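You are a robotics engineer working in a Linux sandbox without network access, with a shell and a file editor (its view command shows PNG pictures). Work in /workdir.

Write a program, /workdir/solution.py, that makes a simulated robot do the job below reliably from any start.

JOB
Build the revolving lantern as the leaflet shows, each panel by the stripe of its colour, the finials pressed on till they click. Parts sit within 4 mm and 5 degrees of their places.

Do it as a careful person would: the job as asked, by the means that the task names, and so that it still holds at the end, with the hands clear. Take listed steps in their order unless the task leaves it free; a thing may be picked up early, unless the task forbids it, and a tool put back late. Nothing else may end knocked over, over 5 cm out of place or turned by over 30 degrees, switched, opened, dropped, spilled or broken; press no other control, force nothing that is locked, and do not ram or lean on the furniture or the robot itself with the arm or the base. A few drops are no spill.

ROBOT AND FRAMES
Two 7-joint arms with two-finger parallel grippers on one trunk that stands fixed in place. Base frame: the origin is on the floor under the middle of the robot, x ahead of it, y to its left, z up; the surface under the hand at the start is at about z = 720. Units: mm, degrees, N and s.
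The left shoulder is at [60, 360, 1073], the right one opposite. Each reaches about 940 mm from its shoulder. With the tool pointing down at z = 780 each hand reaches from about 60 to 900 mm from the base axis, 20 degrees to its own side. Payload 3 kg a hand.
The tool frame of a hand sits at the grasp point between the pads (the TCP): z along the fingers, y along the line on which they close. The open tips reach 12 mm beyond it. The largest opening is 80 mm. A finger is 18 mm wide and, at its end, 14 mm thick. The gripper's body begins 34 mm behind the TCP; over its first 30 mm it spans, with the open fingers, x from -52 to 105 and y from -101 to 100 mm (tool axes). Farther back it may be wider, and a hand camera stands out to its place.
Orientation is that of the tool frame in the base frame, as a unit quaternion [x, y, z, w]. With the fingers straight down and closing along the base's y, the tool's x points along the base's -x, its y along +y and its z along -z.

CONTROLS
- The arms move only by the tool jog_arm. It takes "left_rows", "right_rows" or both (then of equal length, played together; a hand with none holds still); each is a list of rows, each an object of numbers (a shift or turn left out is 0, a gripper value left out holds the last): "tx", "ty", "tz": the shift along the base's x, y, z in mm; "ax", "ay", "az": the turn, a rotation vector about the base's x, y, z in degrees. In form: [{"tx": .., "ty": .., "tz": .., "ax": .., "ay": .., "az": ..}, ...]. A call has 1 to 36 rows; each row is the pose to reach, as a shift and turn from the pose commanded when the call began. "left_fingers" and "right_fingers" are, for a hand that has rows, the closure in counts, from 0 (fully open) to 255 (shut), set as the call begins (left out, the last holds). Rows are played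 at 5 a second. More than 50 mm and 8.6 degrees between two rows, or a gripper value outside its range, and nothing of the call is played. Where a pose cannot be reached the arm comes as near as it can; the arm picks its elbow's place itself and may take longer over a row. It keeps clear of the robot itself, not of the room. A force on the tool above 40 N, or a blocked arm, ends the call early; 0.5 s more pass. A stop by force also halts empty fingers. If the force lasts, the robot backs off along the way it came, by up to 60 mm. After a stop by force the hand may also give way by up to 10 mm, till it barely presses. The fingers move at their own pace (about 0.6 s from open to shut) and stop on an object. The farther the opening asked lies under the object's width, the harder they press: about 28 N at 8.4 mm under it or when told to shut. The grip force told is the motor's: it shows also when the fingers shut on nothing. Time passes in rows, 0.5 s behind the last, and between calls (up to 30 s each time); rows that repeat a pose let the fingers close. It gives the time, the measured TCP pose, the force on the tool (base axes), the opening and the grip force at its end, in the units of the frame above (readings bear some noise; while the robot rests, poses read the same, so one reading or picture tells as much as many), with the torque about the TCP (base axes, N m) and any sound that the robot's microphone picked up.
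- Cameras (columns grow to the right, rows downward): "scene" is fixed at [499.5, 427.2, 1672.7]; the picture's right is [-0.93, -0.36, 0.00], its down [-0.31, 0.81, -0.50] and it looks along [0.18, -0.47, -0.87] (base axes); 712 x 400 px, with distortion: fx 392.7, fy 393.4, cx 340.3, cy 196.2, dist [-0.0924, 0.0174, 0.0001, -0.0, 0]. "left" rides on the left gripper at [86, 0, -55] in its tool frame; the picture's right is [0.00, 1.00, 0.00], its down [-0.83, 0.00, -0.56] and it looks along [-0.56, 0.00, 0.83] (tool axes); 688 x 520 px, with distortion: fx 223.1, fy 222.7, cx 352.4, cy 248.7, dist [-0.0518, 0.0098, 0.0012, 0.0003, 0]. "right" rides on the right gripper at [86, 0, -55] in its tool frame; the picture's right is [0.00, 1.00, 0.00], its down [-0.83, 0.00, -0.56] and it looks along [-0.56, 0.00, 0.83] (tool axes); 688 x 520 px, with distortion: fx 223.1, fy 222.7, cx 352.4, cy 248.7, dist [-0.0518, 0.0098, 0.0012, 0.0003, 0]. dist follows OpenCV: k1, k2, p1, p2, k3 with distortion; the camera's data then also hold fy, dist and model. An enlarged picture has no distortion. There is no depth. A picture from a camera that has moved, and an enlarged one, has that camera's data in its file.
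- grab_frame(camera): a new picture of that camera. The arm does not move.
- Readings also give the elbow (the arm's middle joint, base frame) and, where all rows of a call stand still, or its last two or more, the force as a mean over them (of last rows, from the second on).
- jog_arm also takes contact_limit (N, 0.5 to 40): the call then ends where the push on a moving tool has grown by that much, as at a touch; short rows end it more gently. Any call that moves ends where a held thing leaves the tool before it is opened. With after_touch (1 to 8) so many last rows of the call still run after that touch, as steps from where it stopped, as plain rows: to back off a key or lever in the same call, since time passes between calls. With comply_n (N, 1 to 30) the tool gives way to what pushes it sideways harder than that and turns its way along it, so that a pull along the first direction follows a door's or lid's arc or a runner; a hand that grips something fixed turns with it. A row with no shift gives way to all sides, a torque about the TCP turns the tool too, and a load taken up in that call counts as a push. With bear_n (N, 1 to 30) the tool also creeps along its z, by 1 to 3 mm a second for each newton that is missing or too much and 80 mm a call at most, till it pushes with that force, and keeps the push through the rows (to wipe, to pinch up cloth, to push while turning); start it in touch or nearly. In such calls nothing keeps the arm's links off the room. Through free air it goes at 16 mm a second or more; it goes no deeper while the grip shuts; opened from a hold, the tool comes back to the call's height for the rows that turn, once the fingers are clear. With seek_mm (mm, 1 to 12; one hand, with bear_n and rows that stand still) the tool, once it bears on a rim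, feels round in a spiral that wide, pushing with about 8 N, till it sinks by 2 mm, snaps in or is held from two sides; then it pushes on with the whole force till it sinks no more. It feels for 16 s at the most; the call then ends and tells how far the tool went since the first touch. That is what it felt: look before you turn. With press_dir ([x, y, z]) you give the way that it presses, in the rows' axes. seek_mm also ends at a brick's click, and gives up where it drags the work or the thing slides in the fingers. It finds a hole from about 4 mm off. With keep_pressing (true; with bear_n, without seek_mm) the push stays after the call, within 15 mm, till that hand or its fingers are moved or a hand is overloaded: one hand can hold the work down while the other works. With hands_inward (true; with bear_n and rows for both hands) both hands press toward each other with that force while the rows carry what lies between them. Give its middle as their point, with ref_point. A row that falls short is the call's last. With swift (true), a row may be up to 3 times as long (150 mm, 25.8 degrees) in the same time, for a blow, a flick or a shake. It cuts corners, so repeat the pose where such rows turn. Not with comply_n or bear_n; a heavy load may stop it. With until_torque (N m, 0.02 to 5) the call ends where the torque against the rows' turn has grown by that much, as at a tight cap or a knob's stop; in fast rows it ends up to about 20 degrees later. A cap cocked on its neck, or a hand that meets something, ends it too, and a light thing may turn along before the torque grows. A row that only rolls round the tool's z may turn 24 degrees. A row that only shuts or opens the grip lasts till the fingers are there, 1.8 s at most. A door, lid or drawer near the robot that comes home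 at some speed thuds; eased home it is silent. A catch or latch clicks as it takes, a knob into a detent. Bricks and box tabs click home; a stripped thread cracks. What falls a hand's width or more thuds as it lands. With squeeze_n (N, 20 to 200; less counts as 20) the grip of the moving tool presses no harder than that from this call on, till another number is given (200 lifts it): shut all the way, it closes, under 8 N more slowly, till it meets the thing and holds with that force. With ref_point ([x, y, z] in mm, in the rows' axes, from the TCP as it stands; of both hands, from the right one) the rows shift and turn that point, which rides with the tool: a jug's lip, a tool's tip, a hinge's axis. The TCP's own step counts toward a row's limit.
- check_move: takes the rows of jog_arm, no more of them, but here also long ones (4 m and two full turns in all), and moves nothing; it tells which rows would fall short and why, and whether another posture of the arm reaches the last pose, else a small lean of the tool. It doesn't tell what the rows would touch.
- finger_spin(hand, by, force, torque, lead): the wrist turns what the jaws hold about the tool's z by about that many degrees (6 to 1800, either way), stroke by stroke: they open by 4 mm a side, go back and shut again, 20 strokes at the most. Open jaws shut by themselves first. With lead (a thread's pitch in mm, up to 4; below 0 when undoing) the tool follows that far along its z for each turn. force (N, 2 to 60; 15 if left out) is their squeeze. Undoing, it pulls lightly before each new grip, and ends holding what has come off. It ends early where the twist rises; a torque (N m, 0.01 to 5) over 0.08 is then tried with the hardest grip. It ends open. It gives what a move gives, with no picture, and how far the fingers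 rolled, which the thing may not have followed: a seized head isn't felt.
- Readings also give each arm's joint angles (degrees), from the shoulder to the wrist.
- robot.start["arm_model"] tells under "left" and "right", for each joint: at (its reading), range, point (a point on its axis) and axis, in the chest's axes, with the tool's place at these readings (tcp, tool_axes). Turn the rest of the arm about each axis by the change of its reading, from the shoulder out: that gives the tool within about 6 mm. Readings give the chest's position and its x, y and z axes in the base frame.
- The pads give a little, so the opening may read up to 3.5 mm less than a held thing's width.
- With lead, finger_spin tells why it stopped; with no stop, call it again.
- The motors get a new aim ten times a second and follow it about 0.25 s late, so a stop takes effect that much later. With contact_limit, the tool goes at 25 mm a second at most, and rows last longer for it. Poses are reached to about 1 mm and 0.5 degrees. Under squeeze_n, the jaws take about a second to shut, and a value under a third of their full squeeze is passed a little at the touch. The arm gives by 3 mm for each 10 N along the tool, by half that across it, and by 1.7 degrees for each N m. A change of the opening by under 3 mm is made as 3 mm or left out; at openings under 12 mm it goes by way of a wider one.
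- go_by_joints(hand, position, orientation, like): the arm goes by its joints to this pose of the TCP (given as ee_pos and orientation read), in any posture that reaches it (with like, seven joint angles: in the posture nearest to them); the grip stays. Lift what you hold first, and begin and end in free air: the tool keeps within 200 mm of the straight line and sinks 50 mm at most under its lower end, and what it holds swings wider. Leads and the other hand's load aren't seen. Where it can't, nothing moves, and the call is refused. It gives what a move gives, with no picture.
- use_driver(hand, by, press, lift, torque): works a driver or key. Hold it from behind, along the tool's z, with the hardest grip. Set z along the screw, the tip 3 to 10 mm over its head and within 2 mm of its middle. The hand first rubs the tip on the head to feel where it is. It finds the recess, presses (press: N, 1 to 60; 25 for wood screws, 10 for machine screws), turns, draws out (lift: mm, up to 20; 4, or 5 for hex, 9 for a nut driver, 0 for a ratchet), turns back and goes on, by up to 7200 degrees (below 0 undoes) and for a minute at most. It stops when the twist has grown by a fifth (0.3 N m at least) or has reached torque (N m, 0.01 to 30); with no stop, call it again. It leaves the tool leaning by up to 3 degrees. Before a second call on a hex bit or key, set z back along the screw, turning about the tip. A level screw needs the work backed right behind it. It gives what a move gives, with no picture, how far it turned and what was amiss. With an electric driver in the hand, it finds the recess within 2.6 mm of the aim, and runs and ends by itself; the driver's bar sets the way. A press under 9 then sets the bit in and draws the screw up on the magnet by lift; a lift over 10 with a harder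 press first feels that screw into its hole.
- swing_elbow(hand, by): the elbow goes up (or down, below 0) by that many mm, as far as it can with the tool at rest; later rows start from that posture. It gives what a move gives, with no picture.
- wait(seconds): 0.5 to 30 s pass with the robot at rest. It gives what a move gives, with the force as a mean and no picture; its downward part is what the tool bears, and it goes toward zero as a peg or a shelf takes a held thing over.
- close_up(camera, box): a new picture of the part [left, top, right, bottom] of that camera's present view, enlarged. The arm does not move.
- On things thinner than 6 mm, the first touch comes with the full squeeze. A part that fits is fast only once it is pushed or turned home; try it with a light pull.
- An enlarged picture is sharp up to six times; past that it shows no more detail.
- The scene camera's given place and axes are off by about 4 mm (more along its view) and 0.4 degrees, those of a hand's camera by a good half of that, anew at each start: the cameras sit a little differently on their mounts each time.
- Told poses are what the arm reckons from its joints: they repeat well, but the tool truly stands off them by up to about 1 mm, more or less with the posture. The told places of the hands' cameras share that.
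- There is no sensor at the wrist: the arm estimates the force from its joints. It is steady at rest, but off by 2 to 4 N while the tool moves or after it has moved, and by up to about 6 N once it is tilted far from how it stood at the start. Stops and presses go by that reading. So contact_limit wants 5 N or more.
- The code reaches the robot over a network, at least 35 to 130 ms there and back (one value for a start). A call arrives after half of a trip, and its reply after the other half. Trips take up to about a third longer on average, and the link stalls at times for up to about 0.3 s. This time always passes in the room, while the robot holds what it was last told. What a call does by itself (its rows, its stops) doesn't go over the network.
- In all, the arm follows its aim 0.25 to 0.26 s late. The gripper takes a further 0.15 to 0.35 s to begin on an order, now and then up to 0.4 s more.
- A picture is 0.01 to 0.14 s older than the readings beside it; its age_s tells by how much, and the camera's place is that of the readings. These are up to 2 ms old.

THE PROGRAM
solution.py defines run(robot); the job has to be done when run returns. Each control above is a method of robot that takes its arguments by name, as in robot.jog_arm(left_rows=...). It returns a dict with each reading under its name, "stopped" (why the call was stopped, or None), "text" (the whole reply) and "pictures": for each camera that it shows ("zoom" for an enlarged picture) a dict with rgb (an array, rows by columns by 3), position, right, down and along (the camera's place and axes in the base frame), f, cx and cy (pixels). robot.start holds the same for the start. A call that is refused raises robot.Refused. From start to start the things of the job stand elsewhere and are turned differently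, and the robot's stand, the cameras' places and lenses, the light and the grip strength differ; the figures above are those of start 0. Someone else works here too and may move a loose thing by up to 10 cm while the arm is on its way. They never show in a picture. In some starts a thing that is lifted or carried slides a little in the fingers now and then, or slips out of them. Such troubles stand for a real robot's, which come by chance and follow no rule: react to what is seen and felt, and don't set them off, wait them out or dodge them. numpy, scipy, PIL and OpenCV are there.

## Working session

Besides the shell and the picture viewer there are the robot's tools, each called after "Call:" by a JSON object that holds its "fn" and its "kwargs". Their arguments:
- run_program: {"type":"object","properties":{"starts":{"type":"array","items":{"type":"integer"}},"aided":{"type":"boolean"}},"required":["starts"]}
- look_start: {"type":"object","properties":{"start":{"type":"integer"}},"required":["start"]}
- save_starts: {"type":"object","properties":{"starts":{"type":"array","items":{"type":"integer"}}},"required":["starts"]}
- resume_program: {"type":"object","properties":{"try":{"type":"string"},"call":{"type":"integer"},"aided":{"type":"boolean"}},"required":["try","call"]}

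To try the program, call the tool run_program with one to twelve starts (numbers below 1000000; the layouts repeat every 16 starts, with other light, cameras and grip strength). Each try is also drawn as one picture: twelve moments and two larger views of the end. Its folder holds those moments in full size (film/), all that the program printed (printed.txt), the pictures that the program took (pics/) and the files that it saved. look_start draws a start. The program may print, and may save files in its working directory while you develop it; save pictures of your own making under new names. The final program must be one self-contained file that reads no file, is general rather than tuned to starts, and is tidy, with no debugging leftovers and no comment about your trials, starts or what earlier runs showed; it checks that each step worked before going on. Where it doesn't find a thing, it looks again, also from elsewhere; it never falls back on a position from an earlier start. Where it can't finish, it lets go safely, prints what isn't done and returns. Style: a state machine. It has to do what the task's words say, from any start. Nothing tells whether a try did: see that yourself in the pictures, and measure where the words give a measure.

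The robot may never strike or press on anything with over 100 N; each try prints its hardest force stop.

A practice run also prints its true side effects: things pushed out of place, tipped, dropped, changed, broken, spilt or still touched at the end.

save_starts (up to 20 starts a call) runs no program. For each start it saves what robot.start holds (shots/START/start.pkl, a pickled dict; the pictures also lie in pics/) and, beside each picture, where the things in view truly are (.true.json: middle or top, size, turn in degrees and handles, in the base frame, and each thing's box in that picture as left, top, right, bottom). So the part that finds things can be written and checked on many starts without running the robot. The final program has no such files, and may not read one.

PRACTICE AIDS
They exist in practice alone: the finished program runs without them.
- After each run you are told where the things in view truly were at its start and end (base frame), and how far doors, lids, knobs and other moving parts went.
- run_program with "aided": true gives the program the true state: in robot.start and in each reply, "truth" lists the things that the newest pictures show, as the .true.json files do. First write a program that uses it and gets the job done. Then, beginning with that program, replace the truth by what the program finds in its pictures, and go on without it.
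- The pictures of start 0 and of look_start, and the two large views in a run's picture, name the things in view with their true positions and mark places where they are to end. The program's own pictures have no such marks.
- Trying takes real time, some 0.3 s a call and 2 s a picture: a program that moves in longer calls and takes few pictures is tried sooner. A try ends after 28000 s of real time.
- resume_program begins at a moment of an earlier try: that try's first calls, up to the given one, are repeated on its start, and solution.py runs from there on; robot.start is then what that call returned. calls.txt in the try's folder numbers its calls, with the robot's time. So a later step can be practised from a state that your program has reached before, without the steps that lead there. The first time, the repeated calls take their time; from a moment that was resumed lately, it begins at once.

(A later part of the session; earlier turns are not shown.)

Call:
{"fn": "run_program", "kwargs": {"starts": [32,33,34,35,36,37,38,39,40,41,42,43]}}

```text
start 32: the program ran to its end; ended at 968 s after 544 calls; force stops 0; side effects: none; picture: runs/019_start32/film.png
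truly, at the start (base frame, mm): lantern post middle [615.0, 270.0, 811.0], turned -90.0 degrees; red lantern panel middle [782.0, -305.0, 791.0], turned -90.0 degrees; lantern post middle [615.0, 220.0, 811.0], turned -90.0 degrees; yellow lantern panel middle [717.0, -305.0, 791.0], turned -90.0 degrees; lantern post middle [615.0, 170.0, 811.0], turned -90.0 degrees; red lantern panel middle [717.0, -442.0, 791.0], turned -90.0 degrees; lantern post middle [615.0, 120.0, 811.0], turned -90.0 degrees; yellow lantern panel middle [782.0, -442.0, 791.0], turned -90.0 degrees; battery tea light middle [841.0, -489.0, 749.0], turned 145.0 degrees; battery tea light middle [825.0, -193.0, 749.0], turned 1.0 degrees; lantern spindle middle [615.0, 320.0, 791.0], turned -90.0 degrees; carp carousel middle [644.0, -349.0, 766.0], turned -46.0 degrees; lantern crown middle [760.0, 190.0, 744.0], turned -90.0 degrees; gilt finial middle [651.0, -37.0, 741.0], turned -137.0 degrees; gilt finial middle [648.0, -72.0, 741.0], turned 176.0 degrees; gilt finial middle [610.0, -110.0, 744.0], turned -90.0 degrees
truly, at the end (base frame, mm): lantern post middle [702.0, -138.0, 819.0], turned -91.0 degrees; red lantern panel middle [703.0, -80.0, 819.0], turned -90.0 degrees; lantern post middle [702.0, -22.0, 819.0], turned 1.0 degrees; yellow lantern panel middle [761.0, -22.0, 819.0], turned -179.0 degrees; lantern post middle [818.0, -22.0, 819.0], turned -178.0 degrees; red lantern panel middle [819.0, -80.0, 819.0], turned -90.0 degrees; lantern post middle [818.0, -138.0, 819.0], turned -178.0 degrees; yellow lantern panel middle [761.0, -138.0, 819.0], turned 0.0 degrees; battery tea light middle [760.0, -111.0, 771.0], turned 32.0 degrees; battery tea light middle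 [760.0, -49.0, 771.0], turned 81.0 degrees; lantern spindle middle [760.0, -80.0, 798.0], turned -75.0 degrees; carp carousel middle [760.0, -80.0, 838.0], turned -24.0 degrees; lantern crown middle [759.0, -80.0, 884.0], turned -90.0 degrees; gilt finial middle [702.0, -22.0, 901.0], turned -175.0 degrees; gilt finial middle [818.0, -138.0, 901.0], turned -177.0 degrees; gilt finial middle [818.0, -22.0, 901.0], turned -96.0 degrees
The lantern is built.

start 33: the program ran to its end; ended at 957 s after 596 calls; force stops 0; side effects: none; picture: runs/019_start33/film.png
truly, at the start (base frame, mm): lantern post middle [665.0, 220.0, 811.0], turned -90.0 degrees; red lantern panel middle [832.0, -355.0, 791.0], turned -90.0 degrees; lantern post middle [665.0, 170.0, 811.0], turned -90.0 degrees; yellow lantern panel middle [767.0, -355.0, 791.0], turned -90.0 degrees; lantern post middle [665.0, 120.0, 811.0], turned -90.0 degrees; red lantern panel middle [767.0, -492.0, 791.0], turned -90.0 degrees; lantern post middle [665.0, 70.0, 811.0], turned -90.0 degrees; yellow lantern panel middle [832.0, -492.0, 791.0], turned -90.0 degrees; battery tea light middle [814.0, -265.0, 749.0], turned 46.0 degrees; battery tea light middle [595.0, -443.0, 743.0], turned 162.0 degrees; lantern spindle middle [665.0, 270.0, 791.0], turned -90.0 degrees; carp carousel middle [614.0, -295.0, 766.0], turned -5.0 degrees; lantern crown middle [810.0, 140.0, 744.0], turned -90.0 degrees; gilt finial middle [660.0, -40.0, 744.0], turned -90.0 degrees; gilt finial middle [665.0, -117.0, 741.0], turned 85.0 degrees; gilt finial middle [660.0, -160.0, 744.0], turned -90.0 degrees
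truly, at the end (base frame, mm): lantern post middle [750.0, -188.0, 819.0], turned -90.0 degrees; red lantern panel middle [750.0, -130.0, 819.0], turned -90.0 degrees; lantern post middle [750.0, -72.0, 819.0], turned 0.0 degrees; yellow lantern panel middle [807.0, -73.0, 819.0], turned 180.0 degrees; lantern post middle [866.0, -188.0, 819.0], turned 180.0 degrees; red lantern panel middle [865.0, -130.0, 819.0], turned -90.0 degrees; lantern post middle [866.0, -73.0, 819.0], turned 180.0 degrees; yellow lantern panel middle [807.0, -187.0, 819.0], turned 0.0 degrees; battery tea light middle [808.0, -160.0, 771.0], turned 166.0 degrees; battery tea light middle [808.0, -100.0, 771.0], turned -143.0 degrees; lantern spindle middle [808.0, -130.0, 798.0], turned -96.0 degrees; carp carousel middle [808.0, -130.0, 838.0], turned 11.0 degrees; lantern crown middle [808.0, -130.0, 884.0], turned -90.0 degrees; gilt finial middle [750.0, -72.0, 901.0], turned -73.0 degrees; gilt finial middle [750.0, -188.0, 901.0], turned 152.0 degrees; gilt finial middle [866.0, -73.0, 901.0], turned -85.0 degrees
Trouble: the fingers don't go into the wells.
The lantern is built.

start 34: the program ran to its end; ended at 919 s after 553 calls; force stops 0; side effects: none; picture: runs/019_start34/film.png
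truly, at the start (base frame, mm): lantern post middle [615.0, 370.0, 811.0], turned -90.0 degrees; red lantern panel middle [782.0, -205.0, 791.0], turned -90.0 degrees; lantern post middle [615.0, 320.0, 811.0], turned -90.0 degrees; yellow lantern panel middle [717.0, -205.0, 791.0], turned -90.0 degrees; lantern post middle [615.0, 270.0, 811.0], turned -90.0 degrees; red lantern panel middle [717.0, -342.0, 791.0], turned -90.0 degrees; lantern post middle [615.0, 220.0, 811.0], turned -90.0 degrees; yellow lantern panel middle [782.0, -342.0, 791.0], turned -90.0 degrees; battery tea light middle [611.0, -416.0, 743.0], turned 86.0 degrees; battery tea light middle [594.0, -292.0, 749.0], turned -70.0 degrees; lantern spindle middle [615.0, 420.0, 791.0], turned -90.0 degrees; carp carousel middle [635.0, -128.0, 766.0], turned -1.0 degrees; lantern crown middle [760.0, 290.0, 744.0], turned -90.0 degrees; gilt finial middle [637.0, 85.0, 741.0], turned 134.0 degrees; gilt finial middle [610.0, 50.0, 744.0], turned -90.0 degrees; gilt finial middle [653.0, 18.0, 741.0], turned 160.0 degrees
truly, at the end (base frame, mm): lantern post middle [700.0, -39.0, 819.0], turned -90.0 degrees; red lantern panel middle [700.0, 19.0, 819.0], turned -90.0 degrees; lantern post middle [816.0, 77.0, 819.0], turned 0.0 degrees; yellow lantern panel middle [757.0, 77.0, 819.0], turned -180.0 degrees; lantern post middle [700.0, 77.0, 819.0], turned 0.0 degrees; red lantern panel middle [815.0, 20.0, 819.0], turned -90.0 degrees; lantern post middle [816.0, -38.0, 819.0], turned -180.0 degrees; yellow lantern panel middle [757.0, -38.0, 819.0], turned -180.0 degrees; battery tea light middle [758.0, -11.0, 771.0], turned 177.0 degrees; battery tea light middle [758.0, 49.0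, 771.0], turned -45.0 degrees; lantern spindle middle [758.0, 19.0, 798.0], turned -75.0 degrees; carp carousel middle [759.0, 19.0, 838.0], turned 7.0 degrees; lantern crown middle [758.0, 19.0, 884.0], turned 180.0 degrees; gilt finial middle [700.0, -39.0, 901.0], turned -174.0 degrees; gilt finial middle [816.0, 77.0, 901.0], turned -87.0 degrees; gilt finial middle [816.0, -38.0, 901.0], turned 115.0 degrees
The lantern is built.

start 35: the program ran to its end; ended at 1160 s after 632 calls; force stops 0; side effects: none; picture: runs/019_start35/film.png
truly, at the start (base frame, mm): lantern post middle [665.0, 270.0, 811.0], turned -90.0 degrees; red lantern panel middle [832.0, -305.0, 791.0], turned -90.0 degrees; lantern post middle [665.0, 220.0, 811.0], turned -90.0 degrees; yellow lantern panel middle [767.0, -305.0, 791.0], turned -90.0 degrees; lantern post middle [665.0, 170.0, 811.0], turned -90.0 degrees; red lantern panel middle [767.0, -442.0, 791.0], turned -90.0 degrees; lantern post middle [665.0, 120.0, 811.0], turned -90.0 degrees; yellow lantern panel middle [832.0, -442.0, 791.0], turned -90.0 degrees; battery tea light middle [886.0, -260.0, 749.0], turned 8.0 degrees; battery tea light middle [915.0, -482.0, 749.0], turned -155.0 degrees; lantern spindle middle [665.0, 320.0, 791.0], turned -90.0 degrees; carp carousel middle [635.0, -457.0, 766.0], turned -55.0 degrees; lantern crown middle [810.0, 190.0, 744.0], turned -90.0 degrees; gilt finial middle [696.0, 24.0, 741.0], turned 133.0 degrees; gilt finial middle [690.0, -31.0, 741.0], turned -167.0 degrees; gilt finial middle [681.0, -120.0, 741.0], turned -166.0 degrees
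truly, at the end (base frame, mm): lantern post middle [751.0, -137.0, 819.0], turned -90.0 degrees; red lantern panel middle [866.0, -80.0, 819.0], turned -90.0 degrees; lantern post middle [751.0, -21.0, 819.0], turned 0.0 degrees; yellow lantern panel middle [808.0, -22.0, 819.0], turned 180.0 degrees; lantern post middle [867.0, -137.0, 819.0], turned 180.0 degrees; red lantern panel middle [751.0, -79.0, 819.0], turned 90.0 degrees; lantern post middle [867.0, -22.0, 819.0], turned 180.0 degrees; yellow lantern panel middle [808.0, -136.0, 819.0], turned 0.0 degrees; battery tea light middle [809.0, -109.0, 771.0], turned 117.0 degrees; battery tea light middle [809.0, -49.0, 771.0], turned 149.0 degrees; lantern spindle middle [809.0, -79.0, 798.0], turned -77.0 degrees; carp carousel middle [809.0, -79.0, 838.0], turned -31.0 degrees; lantern crown middle [808.0, -79.0, 884.0], turned -90.0 degrees; gilt finial middle [751.0, -137.0, 901.0], turned 169.0 degrees; gilt finial middle [867.0, -137.0, 901.0], turned -166.0 degrees; gilt finial middle [751.0, -21.0, 901.0], turned 180.0 degrees
The lantern is built.

start 36: the program ran to its end; ended at 543 s after 289 calls; force stops 0; side effects: none; picture: runs/019_start36/film.png
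truly, at the start (base frame, mm): lantern post middle [615.0, 170.0, 811.0], turned -90.0 degrees; red lantern panel middle [782.0, -405.0, 791.0], turned -90.0 degrees; lantern post middle [615.0, 120.0, 811.0], turned -90.0 degrees; yellow lantern panel middle [717.0, -405.0, 791.0], turned -90.0 degrees; lantern post middle [615.0, 70.0, 811.0], turned -90.0 degrees; red lantern panel middle [717.0, -542.0, 791.0], turned -90.0 degrees; lantern post middle [615.0, 20.0, 811.0], turned -90.0 degrees; yellow lantern panel middle [782.0, -542.0, 791.0], turned -90.0 degrees; battery tea light middle [832.0, -421.0, 749.0], turned 36.0 degrees; battery tea light middle [696.0, -626.0, 737.0], turned 173.0 degrees; lantern spindle middle [615.0, 220.0, 791.0], turned -90.0 degrees; carp carousel middle [627.0, -342.0, 766.0], turned -83.0 degrees; lantern crown middle [760.0, 90.0, 744.0], turned -90.0 degrees; gilt finial middle [610.0, -90.0, 744.0], turned -90.0 degrees; gilt finial middle [610.0, -150.0, 744.0], turned -90.0 degrees; gilt finial middle [640.0, -192.0, 741.0], turned 117.0 degrees
truly, at the end (base frame, mm): lantern post middle [818.0, -238.0, 819.0], turned -180.0 degrees; red lantern panel middle [727.0, -354.0, 788.0], turned -90.0 degrees; lantern post middle [818.0, -122.0, 819.0], turned -88.0 degrees; yellow lantern panel middle [711.0, -405.0, 791.0], turned -90.0 degrees; lantern post middle [702.0, -122.0, 819.0], turned -88.0 degrees; red lantern panel middle [717.0, -542.0, 791.0], turned -90.0 degrees; lantern post middle [664.0, 60.0, 741.0], turned 0.0 degrees; yellow lantern panel middle [782.0, -542.0, 791.0], turned -90.0 degrees; battery tea light middle [760.0, -211.0, 771.0], turned 37.0 degrees; battery tea light middle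 [760.0, -149.0, 771.0], turned 102.0 degrees; lantern spindle middle [760.0, -180.0, 798.0], turned -62.0 degrees; carp carousel middle [760.0, -179.0, 838.0], turned -74.0 degrees; lantern crown middle [760.0, 90.0, 744.0], turned -90.0 degrees; gilt finial middle [610.0, -90.0, 744.0], turned -90.0 degrees; gilt finial middle [610.0, -150.0, 744.0], turned -90.0 degrees; gilt finial middle [577.0, -50.0, 744.0], turned -171.0 degrees
Trouble: a post has slipped out of the fingers.
Trouble: no post can be brought to its place.
Trouble: no post can be brought to its place.
Trouble: no post can be brought to its place.
Trouble: no post can be brought to its place.
Trouble: no post can be brought to its place.
Trouble: no post can be brought to its place.
Trouble: no post can be brought to its place.
Not in place: post, red panel, yellow panel, yellow panel, red panel, crown, finial, finial, finial, finial.

start 37: the program ran to its end; ended at 1124 s after 623 calls; force stops 0; side effects: none; picture: runs/019_start37/film.png
truly, at the start (base frame, mm): lantern post middle [665.0, 170.0, 811.0], turned -90.0 degrees; red lantern panel middle [832.0, -405.0, 791.0], turned -90.0 degrees; lantern post middle [665.0, 120.0, 811.0], turned -90.0 degrees; yellow lantern panel middle [767.0, -405.0, 791.0], turned -90.0 degrees; lantern post middle [665.0, 70.0, 811.0], turned -90.0 degrees; red lantern panel middle [767.0, -542.0, 791.0], turned -90.0 degrees; lantern post middle [665.0, 20.0, 811.0], turned -90.0 degrees; yellow lantern panel middle [832.0, -542.0, 791.0], turned -90.0 degrees; battery tea light middle [588.0, -459.0, 737.0], turned 42.0 degrees; battery tea light middle [899.0, -432.0, 749.0], turned 109.0 degrees; lantern spindle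 middle [665.0, 220.0, 791.0], turned -90.0 degrees; carp carousel middle [700.0, -565.0, 766.0], turned 77.0 degrees; lantern crown middle [810.0, 90.0, 744.0], turned -90.0 degrees; gilt finial middle [673.0, -137.0, 741.0], turned -117.0 degrees; gilt finial middle [686.0, -196.0, 741.0], turned -146.0 degrees; gilt finial middle [699.0, -226.0, 741.0], turned 102.0 degrees
truly, at the end (base frame, mm): lantern post middle [750.0, -236.0, 819.0], turned -90.0 degrees; red lantern panel middle [750.0, -178.0, 819.0], turned -90.0 degrees; lantern post middle [750.0, -120.0, 819.0], turned -180.0 degrees; yellow lantern panel middle [807.0, -235.0, 819.0], turned 0.0 degrees; lantern post middle [866.0, -235.0, 819.0], turned -180.0 degrees; red lantern panel middle [865.0, -177.0, 819.0], turned -90.0 degrees; lantern post middle [866.0, -120.0, 819.0], turned -180.0 degrees; yellow lantern panel middle [807.0, -121.0, 819.0], turned 0.0 degrees; battery tea light middle [808.0, -148.0, 771.0], turned 64.0 degrees; battery tea light middle [808.0, -208.0, 771.0], turned 68.0 degrees; lantern spindle middle [808.0, -178.0, 798.0], turned -101.0 degrees; carp carousel middle [807.0, -179.0, 838.0], turned 108.0 degrees; lantern crown middle [807.0, -178.0, 884.0], turned 180.0 degrees; gilt finial middle [750.0, -236.0, 901.0], turned -173.0 degrees; gilt finial middle [750.0, -120.0, 901.0], turned 143.0 degrees; gilt finial middle [866.0, -120.0, 901.0], turned 126.0 degrees
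Trouble: a crown has slipped out of the fingers.
The lantern is built.

start 38: the program ran to its end; ended at 920 s after 558 calls; force stops 0; side effects: none; picture: runs/019_start38/film.png
truly, at the start (base frame, mm): lantern post middle [665.0, 220.0, 811.0], turned -90.0 degrees; red lantern panel middle [832.0, -355.0, 791.0], turned -90.0 degrees; lantern post middle [665.0, 170.0, 811.0], turned -90.0 degrees; yellow lantern panel middle [767.0, -355.0, 791.0], turned -90.0 degrees; lantern post middle [665.0, 120.0, 811.0], turned -90.0 degrees; red lantern panel middle [767.0, -492.0, 791.0], turned -90.0 degrees; lantern post middle [665.0, 70.0, 811.0], turned -90.0 degrees; yellow lantern panel middle [832.0, -492.0, 791.0], turned -90.0 degrees; battery tea light middle [649.0, -518.0, 749.0], turned 78.0 degrees; battery tea light middle [596.0, -171.0, 743.0], turned 168.0 degrees; lantern spindle middle [665.0, 270.0, 791.0], turned -90.0 degrees; carp carousel middle [898.0, -436.0, 766.0], turned -44.0 degrees; lantern crown middle [810.0, 140.0, 744.0], turned -90.0 degrees; gilt finial middle [660.0, -40.0, 744.0], turned -90.0 degrees; gilt finial middle [705.0, -124.0, 741.0], turned 121.0 degrees; gilt finial middle [660.0, -160.0, 744.0], turned -90.0 degrees
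truly, at the end (base frame, mm): lantern post middle [751.0, -187.0, 819.0], turned -90.0 degrees; red lantern panel middle [750.0, -129.0, 819.0], turned -90.0 degrees; lantern post middle [867.0, -187.0, 819.0], turned -180.0 degrees; yellow lantern panel middle [807.0, -72.0, 819.0], turned -180.0 degrees; lantern post middle [750.0, -72.0, 819.0], turned -180.0 degrees; red lantern panel middle [866.0, -129.0, 819.0], turned -90.0 degrees; lantern post middle [866.0, -71.0, 819.0], turned -180.0 degrees; yellow lantern panel middle [809.0, -186.0, 819.0], turned 0.0 degrees; battery tea light middle [808.0, -99.0, 771.0], turned 115.0 degrees; battery tea light middle [809.0, -159.0, 771.0], turned -151.0 degrees; lantern spindle middle [809.0, -129.0, 798.0], turned -89.0 degrees; carp carousel middle [808.0, -129.0, 838.0], turned -17.0 degrees; lantern crown middle [808.0, -129.0, 884.0], turned -90.0 degrees; gilt finial middle [867.0, -187.0, 901.0], turned -104.0 degrees; gilt finial middle [751.0, -187.0, 901.0], turned -167.0 degrees; gilt finial middle [866.0, -71.0, 901.0], turned -76.0 degrees
The lantern is built.

start 39: the program ran to its end; ended at 1114 s after 664 calls; force stops 0; side effects: none; picture: runs/019_start39/film.png
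truly, at the start (base frame, mm): lantern post middle [615.0, 270.0, 811.0], turned -90.0 degrees; red lantern panel middle [782.0, -305.0, 791.0], turned -90.0 degrees; lantern post middle [615.0, 220.0, 811.0], turned -90.0 degrees; yellow lantern panel middle [717.0, -305.0, 791.0], turned -90.0 degrees; lantern post middle [615.0, 170.0, 811.0], turned -90.0 degrees; red lantern panel middle [717.0, -442.0, 791.0], turned -90.0 degrees; lantern post middle [615.0, 120.0, 811.0], turned -90.0 degrees; yellow lantern panel middle [782.0, -442.0, 791.0], turned -90.0 degrees; battery tea light middle [571.0, 66.0, 749.0], turned -75.0 degrees; battery tea light middle [835.0, -358.0, 749.0], turned 132.0 degrees; lantern spindle middle [615.0, 320.0, 791.0], turned -90.0 degrees; carp carousel middle [566.0, -509.0, 761.0], turned -76.0 degrees; lantern crown middle [760.0, 190.0, 744.0], turned -90.0 degrees; gilt finial middle [639.0, 13.0, 741.0], turned 105.0 degrees; gilt finial middle [635.0, -54.0, 741.0], turned 59.0 degrees; gilt finial middle [610.0, -110.0, 744.0], turned -90.0 degrees
truly, at the end (base frame, mm): lantern post middle [702.0, -22.0, 819.0], turned 0.0 degrees; red lantern panel middle [702.0, -80.0, 819.0], turned 90.0 degrees; lantern post middle [818.0, -138.0, 819.0], turned 179.0 degrees; yellow lantern panel middle [761.0, -139.0, 819.0], turned 2.0 degrees; lantern post middle [696.0, -145.0, 839.0], turned -100.0 degrees; red lantern panel middle [818.0, -81.0, 819.0], turned -89.0 degrees; lantern post middle [818.0, -22.0, 819.0], turned 180.0 degrees; yellow lantern panel middle [759.0, -22.0, 819.0], turned 0.0 degrees; battery tea light middle [760.0, -49.0, 771.0], turned -78.0 degrees; battery tea light middle [760.0,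 -111.0, 771.0], turned 153.0 degrees; lantern spindle middle [760.0, -80.0, 798.0], turned -73.0 degrees; carp carousel middle [759.0, -81.0, 838.0], turned -46.0 degrees; lantern crown middle [764.0, 190.0, 744.0], turned -91.0 degrees; gilt finial middle [577.0, -20.0, 744.0], turned -178.0 degrees; gilt finial middle [578.0, -191.0, 744.0], turned -123.0 degrees; gilt finial middle [610.0, -110.0, 744.0], turned -90.0 degrees
Trouble: a yellow panel sticks in its seat.
Trouble: the crown has turned in the fingers.
Trouble: the crown has turned in the fingers.
Trouble: the crown has turned in the fingers.
Trouble: a crown doesn't go into its seat.
Trouble: the crown has turned in the fingers.
Trouble: the crown has turned in the fingers.
Trouble: the crown has turned in the fingers.
Not in place: crown, finial, finial, finial, finial.

start 40: the program ran to its end; ended at 350 s after 135 calls; force stops 0; side effects: none; picture: runs/019_start40/film.png
truly, at the start (base frame, mm): lantern post middle [665.0, 320.0, 811.0], turned -90.0 degrees; red lantern panel middle [832.0, -255.0, 791.0], turned -90.0 degrees; lantern post middle [665.0, 270.0, 811.0], turned -90.0 degrees; yellow lantern panel middle [767.0, -255.0, 791.0], turned -90.0 degrees; lantern post middle [665.0, 220.0, 811.0], turned -90.0 degrees; red lantern panel middle [767.0, -392.0, 791.0], turned -90.0 degrees; lantern post middle [665.0, 170.0, 811.0], turned -90.0 degrees; yellow lantern panel middle [832.0, -392.0, 791.0], turned -90.0 degrees; battery tea light middle [893.0, -170.0, 749.0], turned 147.0 degrees; battery tea light middle [592.0, -330.0, 737.0], turned -40.0 degrees; lantern spindle middle [665.0, 370.0, 791.0], turned -90.0 degrees; carp carousel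 middle [692.0, -198.0, 766.0], turned 61.0 degrees; lantern crown middle [810.0, 240.0, 744.0], turned -90.0 degrees; gilt finial middle [687.0, 43.0, 741.0], turned 126.0 degrees; gilt finial middle [660.0, -18.0, 741.0], turned 165.0 degrees; gilt finial middle [660.0, -60.0, 744.0], turned -90.0 degrees
truly, at the end (base frame, mm): lantern post middle [665.0, 320.0, 811.0], turned -90.0 degrees; red lantern panel middle [832.0, -255.0, 791.0], turned -90.0 degrees; lantern post middle [665.0, 270.0, 811.0], turned -90.0 degrees; yellow lantern panel middle [767.0, -255.0, 791.0], turned -90.0 degrees; lantern post middle [665.0, 220.0, 811.0], turned -90.0 degrees; red lantern panel middle [767.0, -392.0, 791.0], turned -90.0 degrees; lantern post middle [665.0, 170.0, 811.0], turned -90.0 degrees; yellow lantern panel middle [832.0, -392.0, 791.0], turned -90.0 degrees; battery tea light middle [893.0, -170.0, 749.0], turned 147.0 degrees; battery tea light middle [592.0, -330.0, 737.0], turned -40.0 degrees; lantern spindle middle [665.0, 370.0, 791.0], turned -90.0 degrees; carp carousel middle [776.0, -155.0, 766.0], turned 61.0 degrees; lantern crown middle [810.0, 240.0, 744.0], turned -90.0 degrees; gilt finial middle [687.0, 43.0, 741.0], turned 126.0 degrees; gilt finial middle [660.0, -18.0, 741.0], turned 165.0 degrees; gilt finial middle [630.0, -251.0, 744.0], turned -138.0 degrees
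Trouble: the fingers met something on the way to a finial.
Trouble: the fingers met something on the way to a finial.
Trouble: the fingers met something on the way to a finial.
Trouble: the fingers met something on the way to a finial.
Trouble: the fingers met something on the way to a finial.
Trouble: the fingers met something on the way to a finial.
Trouble: the fingers met something on the way to a finial.
Not in place: tea light, tea light, spindle, carousel, post, post, post, post, red panel, yellow panel, yellow panel, red panel, crown, finial, finial, finial, finial.

start 41: the program ran to its end; ended at 500 s after 280 calls; force stops 0; side effects: none; picture: runs/019_start41/film.png
truly, at the start (base frame, mm): lantern post middle [665.0, 220.0, 811.0], turned -90.0 degrees; red lantern panel middle [832.0, -355.0, 791.0], turned -90.0 degrees; lantern post middle [665.0, 170.0, 811.0], turned -90.0 degrees; yellow lantern panel middle [767.0, -355.0, 791.0], turned -90.0 degrees; lantern post middle [665.0, 120.0, 811.0], turned -90.0 degrees; red lantern panel middle [767.0, -492.0, 791.0], turned -90.0 degrees; lantern post middle [665.0, 70.0, 811.0], turned -90.0 degrees; yellow lantern panel middle [832.0, -492.0, 791.0], turned -90.0 degrees; battery tea light middle [898.0, -261.0, 749.0], turned 175.0 degrees; battery tea light middle [588.0, -349.0, 737.0], turned 75.0 degrees; lantern spindle middle [665.0, 270.0, 791.0], turned -90.0 degrees; carp carousel middle [905.0, -477.0, 766.0], turned 30.0 degrees; lantern crown middle [810.0, 140.0, 744.0], turned -90.0 degrees; gilt finial middle [660.0, -40.0, 744.0], turned -90.0 degrees; gilt finial middle [660.0, -100.0, 744.0], turned -90.0 degrees; gilt finial middle [701.0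, -129.0, 741.0], turned 115.0 degrees
truly, at the end (base frame, mm): lantern post middle [665.0, 220.0, 811.0], turned -90.0 degrees; red lantern panel middle [832.0, -355.0, 791.0], turned -90.0 degrees; lantern post middle [665.0, 170.0, 811.0], turned -90.0 degrees; yellow lantern panel middle [767.0, -355.0, 791.0], turned -90.0 degrees; lantern post middle [665.0, 120.0, 811.0], turned -90.0 degrees; red lantern panel middle [761.0, -492.0, 791.0], turned -90.0 degrees; lantern post middle [665.0, 70.0, 811.0], turned -90.0 degrees; yellow lantern panel middle [778.0, -542.0, 788.0], turned 88.0 degrees; battery tea light middle [769.0, -161.0, 771.0], turned -175.0 degrees; battery tea light middle [769.0, -99.0, 771.0], turned 91.0 degrees; lantern spindle middle [769.0, -130.0, 798.0], turned -86.0 degrees; carp carousel middle [907.0, -477.0, 766.0], turned 29.0 degrees; lantern crown middle [810.0, 140.0, 744.0], turned -90.0 degrees; gilt finial middle [628.0, -289.0, 744.0], turned -129.0 degrees; gilt finial middle [629.0, -110.0, 744.0], turned -77.0 degrees; gilt finial middle [627.0, -50.0, 744.0], turned -170.0 degrees
Trouble: the fingers met something on the way to a carousel.
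Trouble: the fingers met something on the way to a carousel.
Trouble: the fingers met something on the way to a carousel.
Trouble: the fingers met something on the way to a carousel.
Trouble: the fingers met something on the way to a carousel.
Trouble: the fingers met something on the way to a carousel.
Trouble: the fingers met something on the way to a carousel.
Not in place: carousel, post, post, post, post, red panel, yellow panel, yellow panel, red panel, crown, finial, finial, finial, finial.

start 42: the program ran to its end; ended at 898 s after 522 calls; force stops 0; side effects: none; picture: runs/019_start42/film.png
truly, at the start (base frame, mm): lantern post middle [615.0, 170.0, 811.0], turned -90.0 degrees; red lantern panel middle [782.0, -405.0, 791.0], turned -90.0 degrees; lantern post middle [615.0, 120.0, 811.0], turned -90.0 degrees; yellow lantern panel middle [717.0, -405.0, 791.0], turned -90.0 degrees; lantern post middle [615.0, 70.0, 811.0], turned -90.0 degrees; red lantern panel middle [717.0, -542.0, 791.0], turned -90.0 degrees; lantern post middle [615.0, 20.0, 811.0], turned -90.0 degrees; yellow lantern panel middle [782.0, -542.0, 791.0], turned -90.0 degrees; battery tea light middle [547.0, -294.0, 743.0], turned 32.0 degrees; battery tea light middle [547.0, -460.0, 743.0], turned 32.0 degrees; lantern spindle middle [615.0, 220.0, 791.0], turned -90.0 degrees; carp carousel middle [585.0, -540.0, 766.0], turned -141.0 degrees; lantern crown middle [760.0, 90.0, 744.0], turned -90.0 degrees; gilt finial middle [626.0, -98.0, 741.0], turned 173.0 degrees; gilt finial middle [612.0, -168.0, 741.0], turned -135.0 degrees; gilt finial middle [618.0, -214.0, 741.0], turned 146.0 degrees
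truly, at the end (base frame, mm): lantern post middle [702.0, -122.0, 819.0], turned -180.0 degrees; red lantern panel middle [702.0, -180.0, 819.0], turned 90.0 degrees; lantern post middle [818.0, -238.0, 819.0], turned 179.0 degrees; yellow lantern panel middle [761.0, -123.0, 819.0], turned 0.0 degrees; lantern post middle [702.0, -238.0, 819.0], turned -91.0 degrees; red lantern panel middle [819.0, -180.0, 819.0], turned 90.0 degrees; lantern post middle [818.0, -122.0, 819.0], turned -180.0 degrees; yellow lantern panel middle [761.0, -238.0, 819.0], turned 0.0 degrees; battery tea light middle [760.0, -211.0, 771.0], turned 26.0 degrees; lantern spindle middle [760.0, -180.0, 798.0], turned -60.0 degrees; carp carousel middle [759.0, -179.0, 838.0], turned -109.0 degrees; lantern crown middle [760.0, -180.0, 884.0], turned 180.0 degrees; gilt finial middle [703.0, -238.0, 901.0], turned 164.0 degrees; gilt finial middle [818.0, -123.0, 901.0], turned -175.0 degrees; gilt finial middle [702.0, -122.0, 901.0], turned 151.0 degrees; gilt finial middle [818.0, -238.0, 901.0], turned -168.0 degrees
The lantern is built.

start 43: the program ran to its end; ended at 994 s after 542 calls; force stops 0; side effects: none; picture: runs/019_start43/film.png
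truly, at the start (base frame, mm): lantern post middle [615.0, 270.0, 811.0], turned -90.0 degrees; red lantern panel middle [782.0, -305.0, 791.0], turned -90.0 degrees; lantern post middle [615.0, 220.0, 811.0], turned -90.0 degrees; yellow lantern panel middle [717.0, -305.0, 791.0], turned -90.0 degrees; lantern post middle [615.0, 170.0, 811.0], turned -90.0 degrees; red lantern panel middle [717.0, -442.0, 791.0], turned -90.0 degrees; lantern post middle [615.0, 120.0, 811.0], turned -90.0 degrees; yellow lantern panel middle [782.0, -442.0, 791.0], turned -90.0 degrees; battery tea light middle [546.0, -45.0, 743.0], turned 79.0 degrees; battery tea light middle [697.0, -202.0, 749.0], turned -70.0 degrees; lantern spindle middle [615.0, 320.0, 791.0], turned -90.0 degrees; carp carousel middle [656.0, -532.0, 760.0], turned 51.0 degrees; lantern crown middle [760.0, 190.0, 744.0], turned -90.0 degrees; gilt finial middle [649.0, -3.0, 741.0], turned 162.0 degrees; gilt finial middle [610.0, -50.0, 744.0], turned -90.0 degrees; gilt finial middle [642.0, -64.0, 741.0], turned 87.0 degrees
truly, at the end (base frame, mm): lantern post middle [703.0, -138.0, 819.0], turned -91.0 degrees; red lantern panel middle [703.0, -80.0, 819.0], turned -89.0 degrees; lantern post middle [703.0, -22.0, 819.0], turned 0.0 degrees; yellow lantern panel middle [762.0, -21.0, 819.0], turned -180.0 degrees; lantern post middle [819.0, -138.0, 819.0], turned 179.0 degrees; red lantern panel middle [819.0, -79.0, 819.0], turned -90.0 degrees; lantern post middle [819.0, -22.0, 819.0], turned -180.0 degrees; yellow lantern panel middle [761.0, -138.0, 819.0], turned 0.0 degrees; battery tea light middle [761.0, -111.0, 771.0], turned -62.0 degrees; battery tea light middle [761.0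, -49.0, 771.0], turned -4.0 degrees; lantern spindle middle [761.0, -80.0, 798.0], turned -75.0 degrees; carp carousel middle [760.0, -80.0, 838.0], turned 83.0 degrees; lantern crown middle [760.0, -80.0, 884.0], turned -90.0 degrees; gilt finial middle [703.0, -138.0, 901.0], turned 126.0 degrees; gilt finial middle [819.0, -138.0, 901.0], turned -94.0 degrees; gilt finial middle [703.0, -22.0, 901.0], turned -85.0 degrees
Trouble: the fingers met something on the way to a finial.
The lantern is built.
```

```bash
cd /workdir && ls && ls runs | tail -20 && wc -l src/*.py && python dev/sum.py 019 | head -150
```

```text
a.png
a.txt
b.png
dev
fin.pkl
ls_truth.py
m0.jpg
m0.png
m1.png
pics
runs
shots
solution.py
src
start0
state.pkl
017_start21
017_start24
018_start16
018_start17
018_start19
018_start20
018_start21
018_start24
019_start32
019_start33
019_start34
019_start35
019_start36
019_start37
019_start38
019_start39
019_start40
019_start41
019_start42
019_start43
   206 src/a_geometry.py
   153 src/b_arm.py
   309 src/c_parts.py
   331 src/d_vision.py
   331 src/e_motion.py
   292 src/f_scene.py
   226 src/g_plan.py
   152 src/h_skills.py
   396 src/i_job.py
  2396 total
== 019_start32 end t=968 real=1916 cpu=204
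   #28 task finial [-112.8 7.5 8.1] tilt 88 left c15.2 to [-170.1 69.9 9.1] tilt 87
  #310 task red panel [ -43.7 -362.6 58.9] tilt 2 right c6.7 to [58.2 0.1 27.6] tilt 0
     #338 inspect off 3.63 turned 0.84 at [55.2 -0.2 28. ]
  #393 task red panel [ 23. -226.4 59.7] tilt 1 right c2.2 to [-58.3 -0.3 27.4] tilt 0
     #396 confirm quality 0.37 moved [ 0.5 1.1 -0.7]
  #517 task finial [-183.1 88.9 13.6] tilt 0 right c0.4 to [-58. -57.9 155.3] tilt 0
     #541 push way [ 0.1 0.5 -0. ] yaw 0.40
     #544 PRINT The lantern is built.
   tasks 23 snaps 4 max off 3.6 turned 3.0 min q 0.49
== 019_start33 end t=957 real=1923 cpu=125
   #64 task finial [-144.6 13.6 8.5] tilt 86 right c20.2 to [-182.4 10.4 3.6] tilt 19
   #76 task base [ 0.1 -0.1 14. ] tilt 1 right c1.1 to [-44. 0. 0.] tilt 1
     #80 PRINT Trouble: the fingers don't go into the wells.
   #85 task base [ 0. -0.5 13.8] tilt 0 right c4.1 to [-44. 0. 0.] tilt 1
     #90 push off [-55.9 1. 3.6] way [-43.9 0.9 0. ] F [ 6.1 -0.7 4.1]
  #120 task tea light [ 4. -135.5 16.4] tilt 0 right c4.5 to [-40. -32.2 22.2] tilt 0
     #131 gauge q 0.42 fq 0.72 own [ 0.2 -1.7 -1.8 -0.3 -0. -0.1] whole [ 0.6 0.4 -0.3 0. ]
     #134 gauge q 0.43 fq 0.70 own [-0. -0.3 -0. -0.2 0.1 -0.1] whole [ 0.2 -0.2 0.1 0. ]
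  #305 task red panel [ -43.4 -362.4 59.4] tilt 2 right c7.0 to [18.1 -0.9 27.7] tilt 0
     #332 gauge q 0.64 fq 0.76 own [-5. -0.4 1.5 0.1 -1. 2.1] whole [-0.1 0.3 0.5 -0.1]
     #332 inspect off 5.24 turned 2.09 at [54.3 0.3 29.5]
  #362 task yellow panel [ 21.3 -363. 59.2] tilt 2 right c4.0 to [-40.7 -59.2 27.7] tilt 0
     #384 enter depth -0.78 F [ 0. -0.4 1.2]
  #403 task red panel [ 22.3 -225.2 59.8] tilt 2 right c3.8 to [-98.1 -0.7 28. ] tilt 0
     #424 enter depth -0.92 F [ 0.7 -0.6 5.8]
     #436 enter depth -4.41 F [ 1.1 -1.6 5.9]
     #449 enter depth -1.81 F [ 0.6 -1. 7.9]
  #563 task finial [-183.8 11.5 13.7] tilt 0 right c0.5 to [-98. -59.9 154.7] tilt 0
     #586 push way [39.1 0.3 0. ] yaw -0.04
     #595 push way [ 1. -0. 0.] yaw 0.01
     #596 PRINT The lantern is built.
   tasks 24 snaps 4 max off 5.2 turned 3.3 min q 0.42
== 019_start34 end t=919 real=1845 cpu=120
   #85 task base [ 0.1 -0.1 14. ] tilt 1 left c1.3 to [-30. 0. 0.] tilt 1
     #90 push off [-44.3 -0. 3.5] way [-31.7 0. -0. ] F [ 5.6 -0.1 1.2]
  #512 task finial [-181.2 129. 13.9] tilt 0 left c0.4 to [-85.1 -58.2 155.7] tilt 0
     #535 push way [27.7 -1.1 -0. ] yaw -0.30
     #544 push way [ 2.7 0.6 -0. ] yaw 0.26
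     #552 push way [ 0.2 0.7 -0. ] yaw 0.19
     #553 PRINT The lantern is built.
   tasks 23 snaps 4 max off 3.1 turned 3.6 min q 0.53
== 019_start35 end t=1160 real=2179 cpu=222
   #42 task finial [-120.7 49.1 7.8] tilt 86 left c14.4 to [-182.8 129.6 2.1] tilt 8
   #91 task base [ 0. -0. 14.] tilt 0 right c1.6 to [-44. 0. 0.] tilt 0
     #96 push off [-55.5 0.5 4.8] way [-44. 0.1 -0. ] F [ 7.2 -0.2 5.9]
     #102 unblock
   #102 task yellow panel [ 21.7 -363.4 58.7] tilt 2 right c5.7 to [ -13. -413. 0.] tilt 12
     #122 found red panel [ -49.8 -362.5 56.8] tilt 5
     #131 found yellow panel [ -32.3 -414.8 56.4] tilt 19
   #131 task tea light [ 105. -403.5 16. ] tilt 1 right c15.8 to [-39.8 31.9 21.9] tilt 0
     #155 unblock
   #155 task red panel [ 22.1 -225.9 59.6] tilt 2 right c5.6 to [ -12.7 -175.5 1.5] tilt 12
     #177 found red panel [ -31.6 -174.4 54.3] tilt 18
     #186 found yellow panel [ -49.3 -225.4 56.6] tilt 5
   #369 task red panel [ -31.6 -174.4 54.3] tilt 18 right c17.0 to [18. 1.3 48.5] tilt 0
     #398 gauge q 0.67 fq 0.75 own [ -0.6 -1.3 -20.3 0.4 0.1 -0.1] whole [ 0.2 0.1 -0.1 0.1]
  #426 task yellow panel [ -32.3 -414.8 56.4] tilt 19 right c3.1 to [-39.9 -57.6 27.9] tilt 0
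     #429 confirm quality 0.32 moved [ 2.1 -0.3 -0. ]
  #509 task finial [-182.3 -209.3 13.1] tilt 0 right c1.7 to [ 18.1 59.1 155.4] tilt 0
     #529 enter depth -0.43 F [-0.2 0.4 1.3]
  #590 task finial [-182.1 -149.5 13.1] tilt 0 right c0.4 to [-96.8 -56.9 155.9] tilt 0
     #614 push way [39.5 -0.9 0. ] yaw 0.29
     #623 push way [ 2.9 -0.9 0. ] yaw -0.06
     #631 push way [ 0.2 -1. 0. ] yaw -0.14
     #632 PRINT The lantern is built.
   tasks 25 snaps 4 max off 2.2 turned 3.8 min q 0.53
== 019_start36 end t=543 real=1118 cpu=144
  #55 task tea light [ -64.3 -446.5 4.6] tilt 0 right c5.0 to [-0.1 31. 22. ] tilt 0
     #65 gauge q 0.35 fq 0.68 own [ 1. -0.4 -0.5 0. 0. 0. ] whole [ 0. -0.4 0.2 0.1]
     #68 gauge q 0.37 fq 0.69 own [-0. 0.1 -0.2 -0.2 0. 0.2] whole [ 0.2 0.1 0. -0. ]
     #74 gauge q 0.44 fq 0.71 own [-0. -0.2 -0.2 -0.3 -0.1 0.2] whole [ 0.1 -0.2 0.1 -0. ]
     #79 unblock
   #79 task red panel [ 22.5 -225.3 58.1] tilt 1 right c3.9 to [ -12.6 -174.9 1.5] tilt 12
     #100 found red panel [ -32. -173.9 54.7] tilt 17
     #113 found yellow panel [ -49.4 -225.1 56.3] tilt 5
  #113 task tea light [ 72.1 -241.3 16.6] tilt 0 right c2.9 to [ -0.1 -31.4 22.1] tilt 0
     #124 gauge q 0.31 fq 0.75 own [ 1.3 0.3 -1.5 -0.2 0.5 -0. ] whole [0.3 0.3 0.3 0. ]
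     #127 gauge q 0.34 fq 0.74 own [ 0. -0.7 -0.1 -0. -0.3 0. ] whole [ 0. -0.3 -0.1 0. ]
     #133 gauge q 0.38 fq 0.74 own [-0.1 -0. 0.5 -0.1 -0.2 0.1] whole [-0.2 -0.2 0. -0. ]
  #190 task post [-145.5 200.2 78.4] tilt 0 right c1.5 to [57.8 57.9 7.9] tilt 0
      #197 jog_arm stopped=stopped in row 4 (right hand): the held thing left the tool; the comma heard=None
     #197 PRINT Trouble: a post has slipped out of the fingers.
     #208 found post [-96. 240.3 8.2] tilt 90
  #261 task post [-145.5 249.8 78.6] tilt 0 right c0.9 to [-58.2 57.7 8.1] tilt 0
     #287 unblock
     #287 PRINT Trouble: no post can be brought to its place.
     #287 unblock
     #287 PRINT Trouble: no post can be brought to its place.
     #287 unblock
     #287 PRINT Trouble: no post can be brought to its place.
     #287 unblock
     #287 PRINT Trouble: no post can be brought to its place.
     #287 unblock
     #287 PRINT Trouble: no post can be brought to its place.
     #287 unblock
     #287 PRINT Trouble: no post can be brought to its place.
     #287 unblock
     #287 PRINT Trouble: no post can be brought to its place.
     #289 PRINT Not in place: post, red panel, yellow panel, yellow panel, red panel, crown, finial, finial, finial, finial.
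   tasks 11 snaps 0 max off 1.2 turned 3.0 min q 0.31
== 019_start37 end t=1124 real=2091 cpu=179
   #43 task finial [-111.1 -45.8 9. ] tilt 89 right c20.5 to [-182.7 -157.9 3.5] tilt 19
   #54 task finial [-136.8 42.3 7.4] tilt 90 right c23.6 to [-181.8 62.1 3.6] tilt 19
   #89 task base [ 0.1 -0.2 14. ] tilt 1 right c0.9 to [-44. 0. 0.] tilt 1
     #95 push off [-56.4 0.3 0.4] way [-43.6 0.2 0. ] F [ 7.1 -1.5 4.7]
  #101 task tea light [-221.9 -278.2 4.7] tilt 0 right c1.5 to [-42.8 33. 21.9] tilt 0
     #125 unblock
   #125 task red panel [ 21.9 -225.6 58.8] tilt 2 right c5.0 to [ -12.6 -175.3 0.5] tilt 12
     #147 found red panel [ -32.2 -175.7 57.5] tilt 18
     #156 found yellow panel [ -48.4 -226.2 56.2] tilt 5
  #156 task tea light [ 88.8 -252.7 15.8] tilt 0 right c8.7 to [-43.5 -29.3 22.1] tilt 0
     #167 gauge q 0.43 fq 0.68 own [ 2.4 1.8 -2.5 0.5 0.7 -0. ] whole [ 0.3 0.2 -0.3 -0.1]
     #170 gauge q 0.43 fq 0.67 own [-0.3 0.3 0.4 0.1 -0.1 0.2] whole [ 0.1 0. -0.2 0. ]
  #260 task post [-138. 298. 78.9] tilt 0 right c1.3 to [ 14.8 -56. 6.8] tilt 0
     #263 confirm quality 0.24 moved [ 0.7 -0.5 -0.3]
     #273 found post [-143.9 298.8 78.9] tilt 0
  #436 task yellow panel [ -48.4 -226.2 56.2] tilt 5 right c1.5 to [-43.4 -57.3 27.5] tilt 0
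     #441 confirm quality 0.44 moved [1.1 0.8 0.1]
  #465 task crown [ 1.3 269.7 11.3] tilt 0 left c7.3 to [-42.8 2.1 147.2] tilt 0
      #472 jog_arm stopped=stopped in row 5 (left hand): the held thing left the tool; the comman heard=None
     #472 PRINT Trouble: a crown has slipped out of the fingers.
     #483 found crown [ 0.5 269.3 11.6] tilt 0
  #581 task finial [-185.4 62.8 12.9] tilt 0 right c0.5 to [-101.2 -56.3 155.3] tilt 0
     #605 push way [42.2 -1.9 -0. ] yaw 0.15
     #614 push way [ 3.6 -2.1 0. ] yaw 0.05
     #622 push way [ 1.3 -2.3 0. ] yaw 0.16
     #623 PRINT The lantern is built.
   tasks 27 snaps 4 max off 2.4 turned 3.5 min q 0.43
== 019_start38 end t=920 real=1794 cpu=105
   #89 task base [-0. -0.1 14. ] tilt 0 right c1.0 to [-44. 0. 0.] tilt 0
     #95 push off [-56.7 0.3 0.4] way [-44. 0.5 -0. ] F [7.4 0.1 4.3]
  #230 task post [-146. 300.1 79.1] tilt 0 right c1.9 to [ 15.3 -57.8 7.3] tilt 0
     #256 inspect off 0.87 turned 4.62 at [ 57.7 -58.9 7.7]
  #308 task red panel [ -43.7 -362.6 58.5] tilt 2 right c5.7 to [15.2 0.5 27.8] tilt 0
     #335 inspect off 4.80 turned 2.07 at [54.9 -0.1 29.5]
  #516 task finial [-184.9 -220.2 12.9] tilt 0 right c0.4 to [-100.8 -58.3 155.5] tilt 0
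     #540 push way [42.1 -0.3 -0. ] yaw 0.10
     #549 push way [ 3.4 -1. 0. ] yaw 0.23
     #557 push way [ 0.6 -0.8 0. ] yaw 0.19
     #558 PRINT The lantern is built.
   tasks 23 snaps 4 max off 4.8 turned 4.6 min q 0.49
== 019_start39 end t=1114 real=2489 cpu=231
   #28 task finial [-121.4 92.8 8.4] tilt 86 left c15.3 to [-182.2 59.8 2.1] tilt 8
  #62 task tea light [-189. 145.2 16.9] tilt 0 right c1.9 to [ 0. 30.7 22.3] tilt 1
     #86 unblock
   #86 task red panel [ 22. -225.8 59.4] tilt 1 right c4.0 to [ -13. -174.8 1.7] tilt 12
     #109 found red panel [ -31. -177.4 54. ] tilt 19
     #118 found yellow panel [ -48.8 -225. 56.7] tilt 5
  #357 task red panel [ -31. -177.4 54. ] tilt 19 right c3.5 to [-58.6 -0.9 27. ] tilt 0Exception ignored on flushing sys.stdout:
BrokenPipeError: [Errno 32] Broken pipe
```

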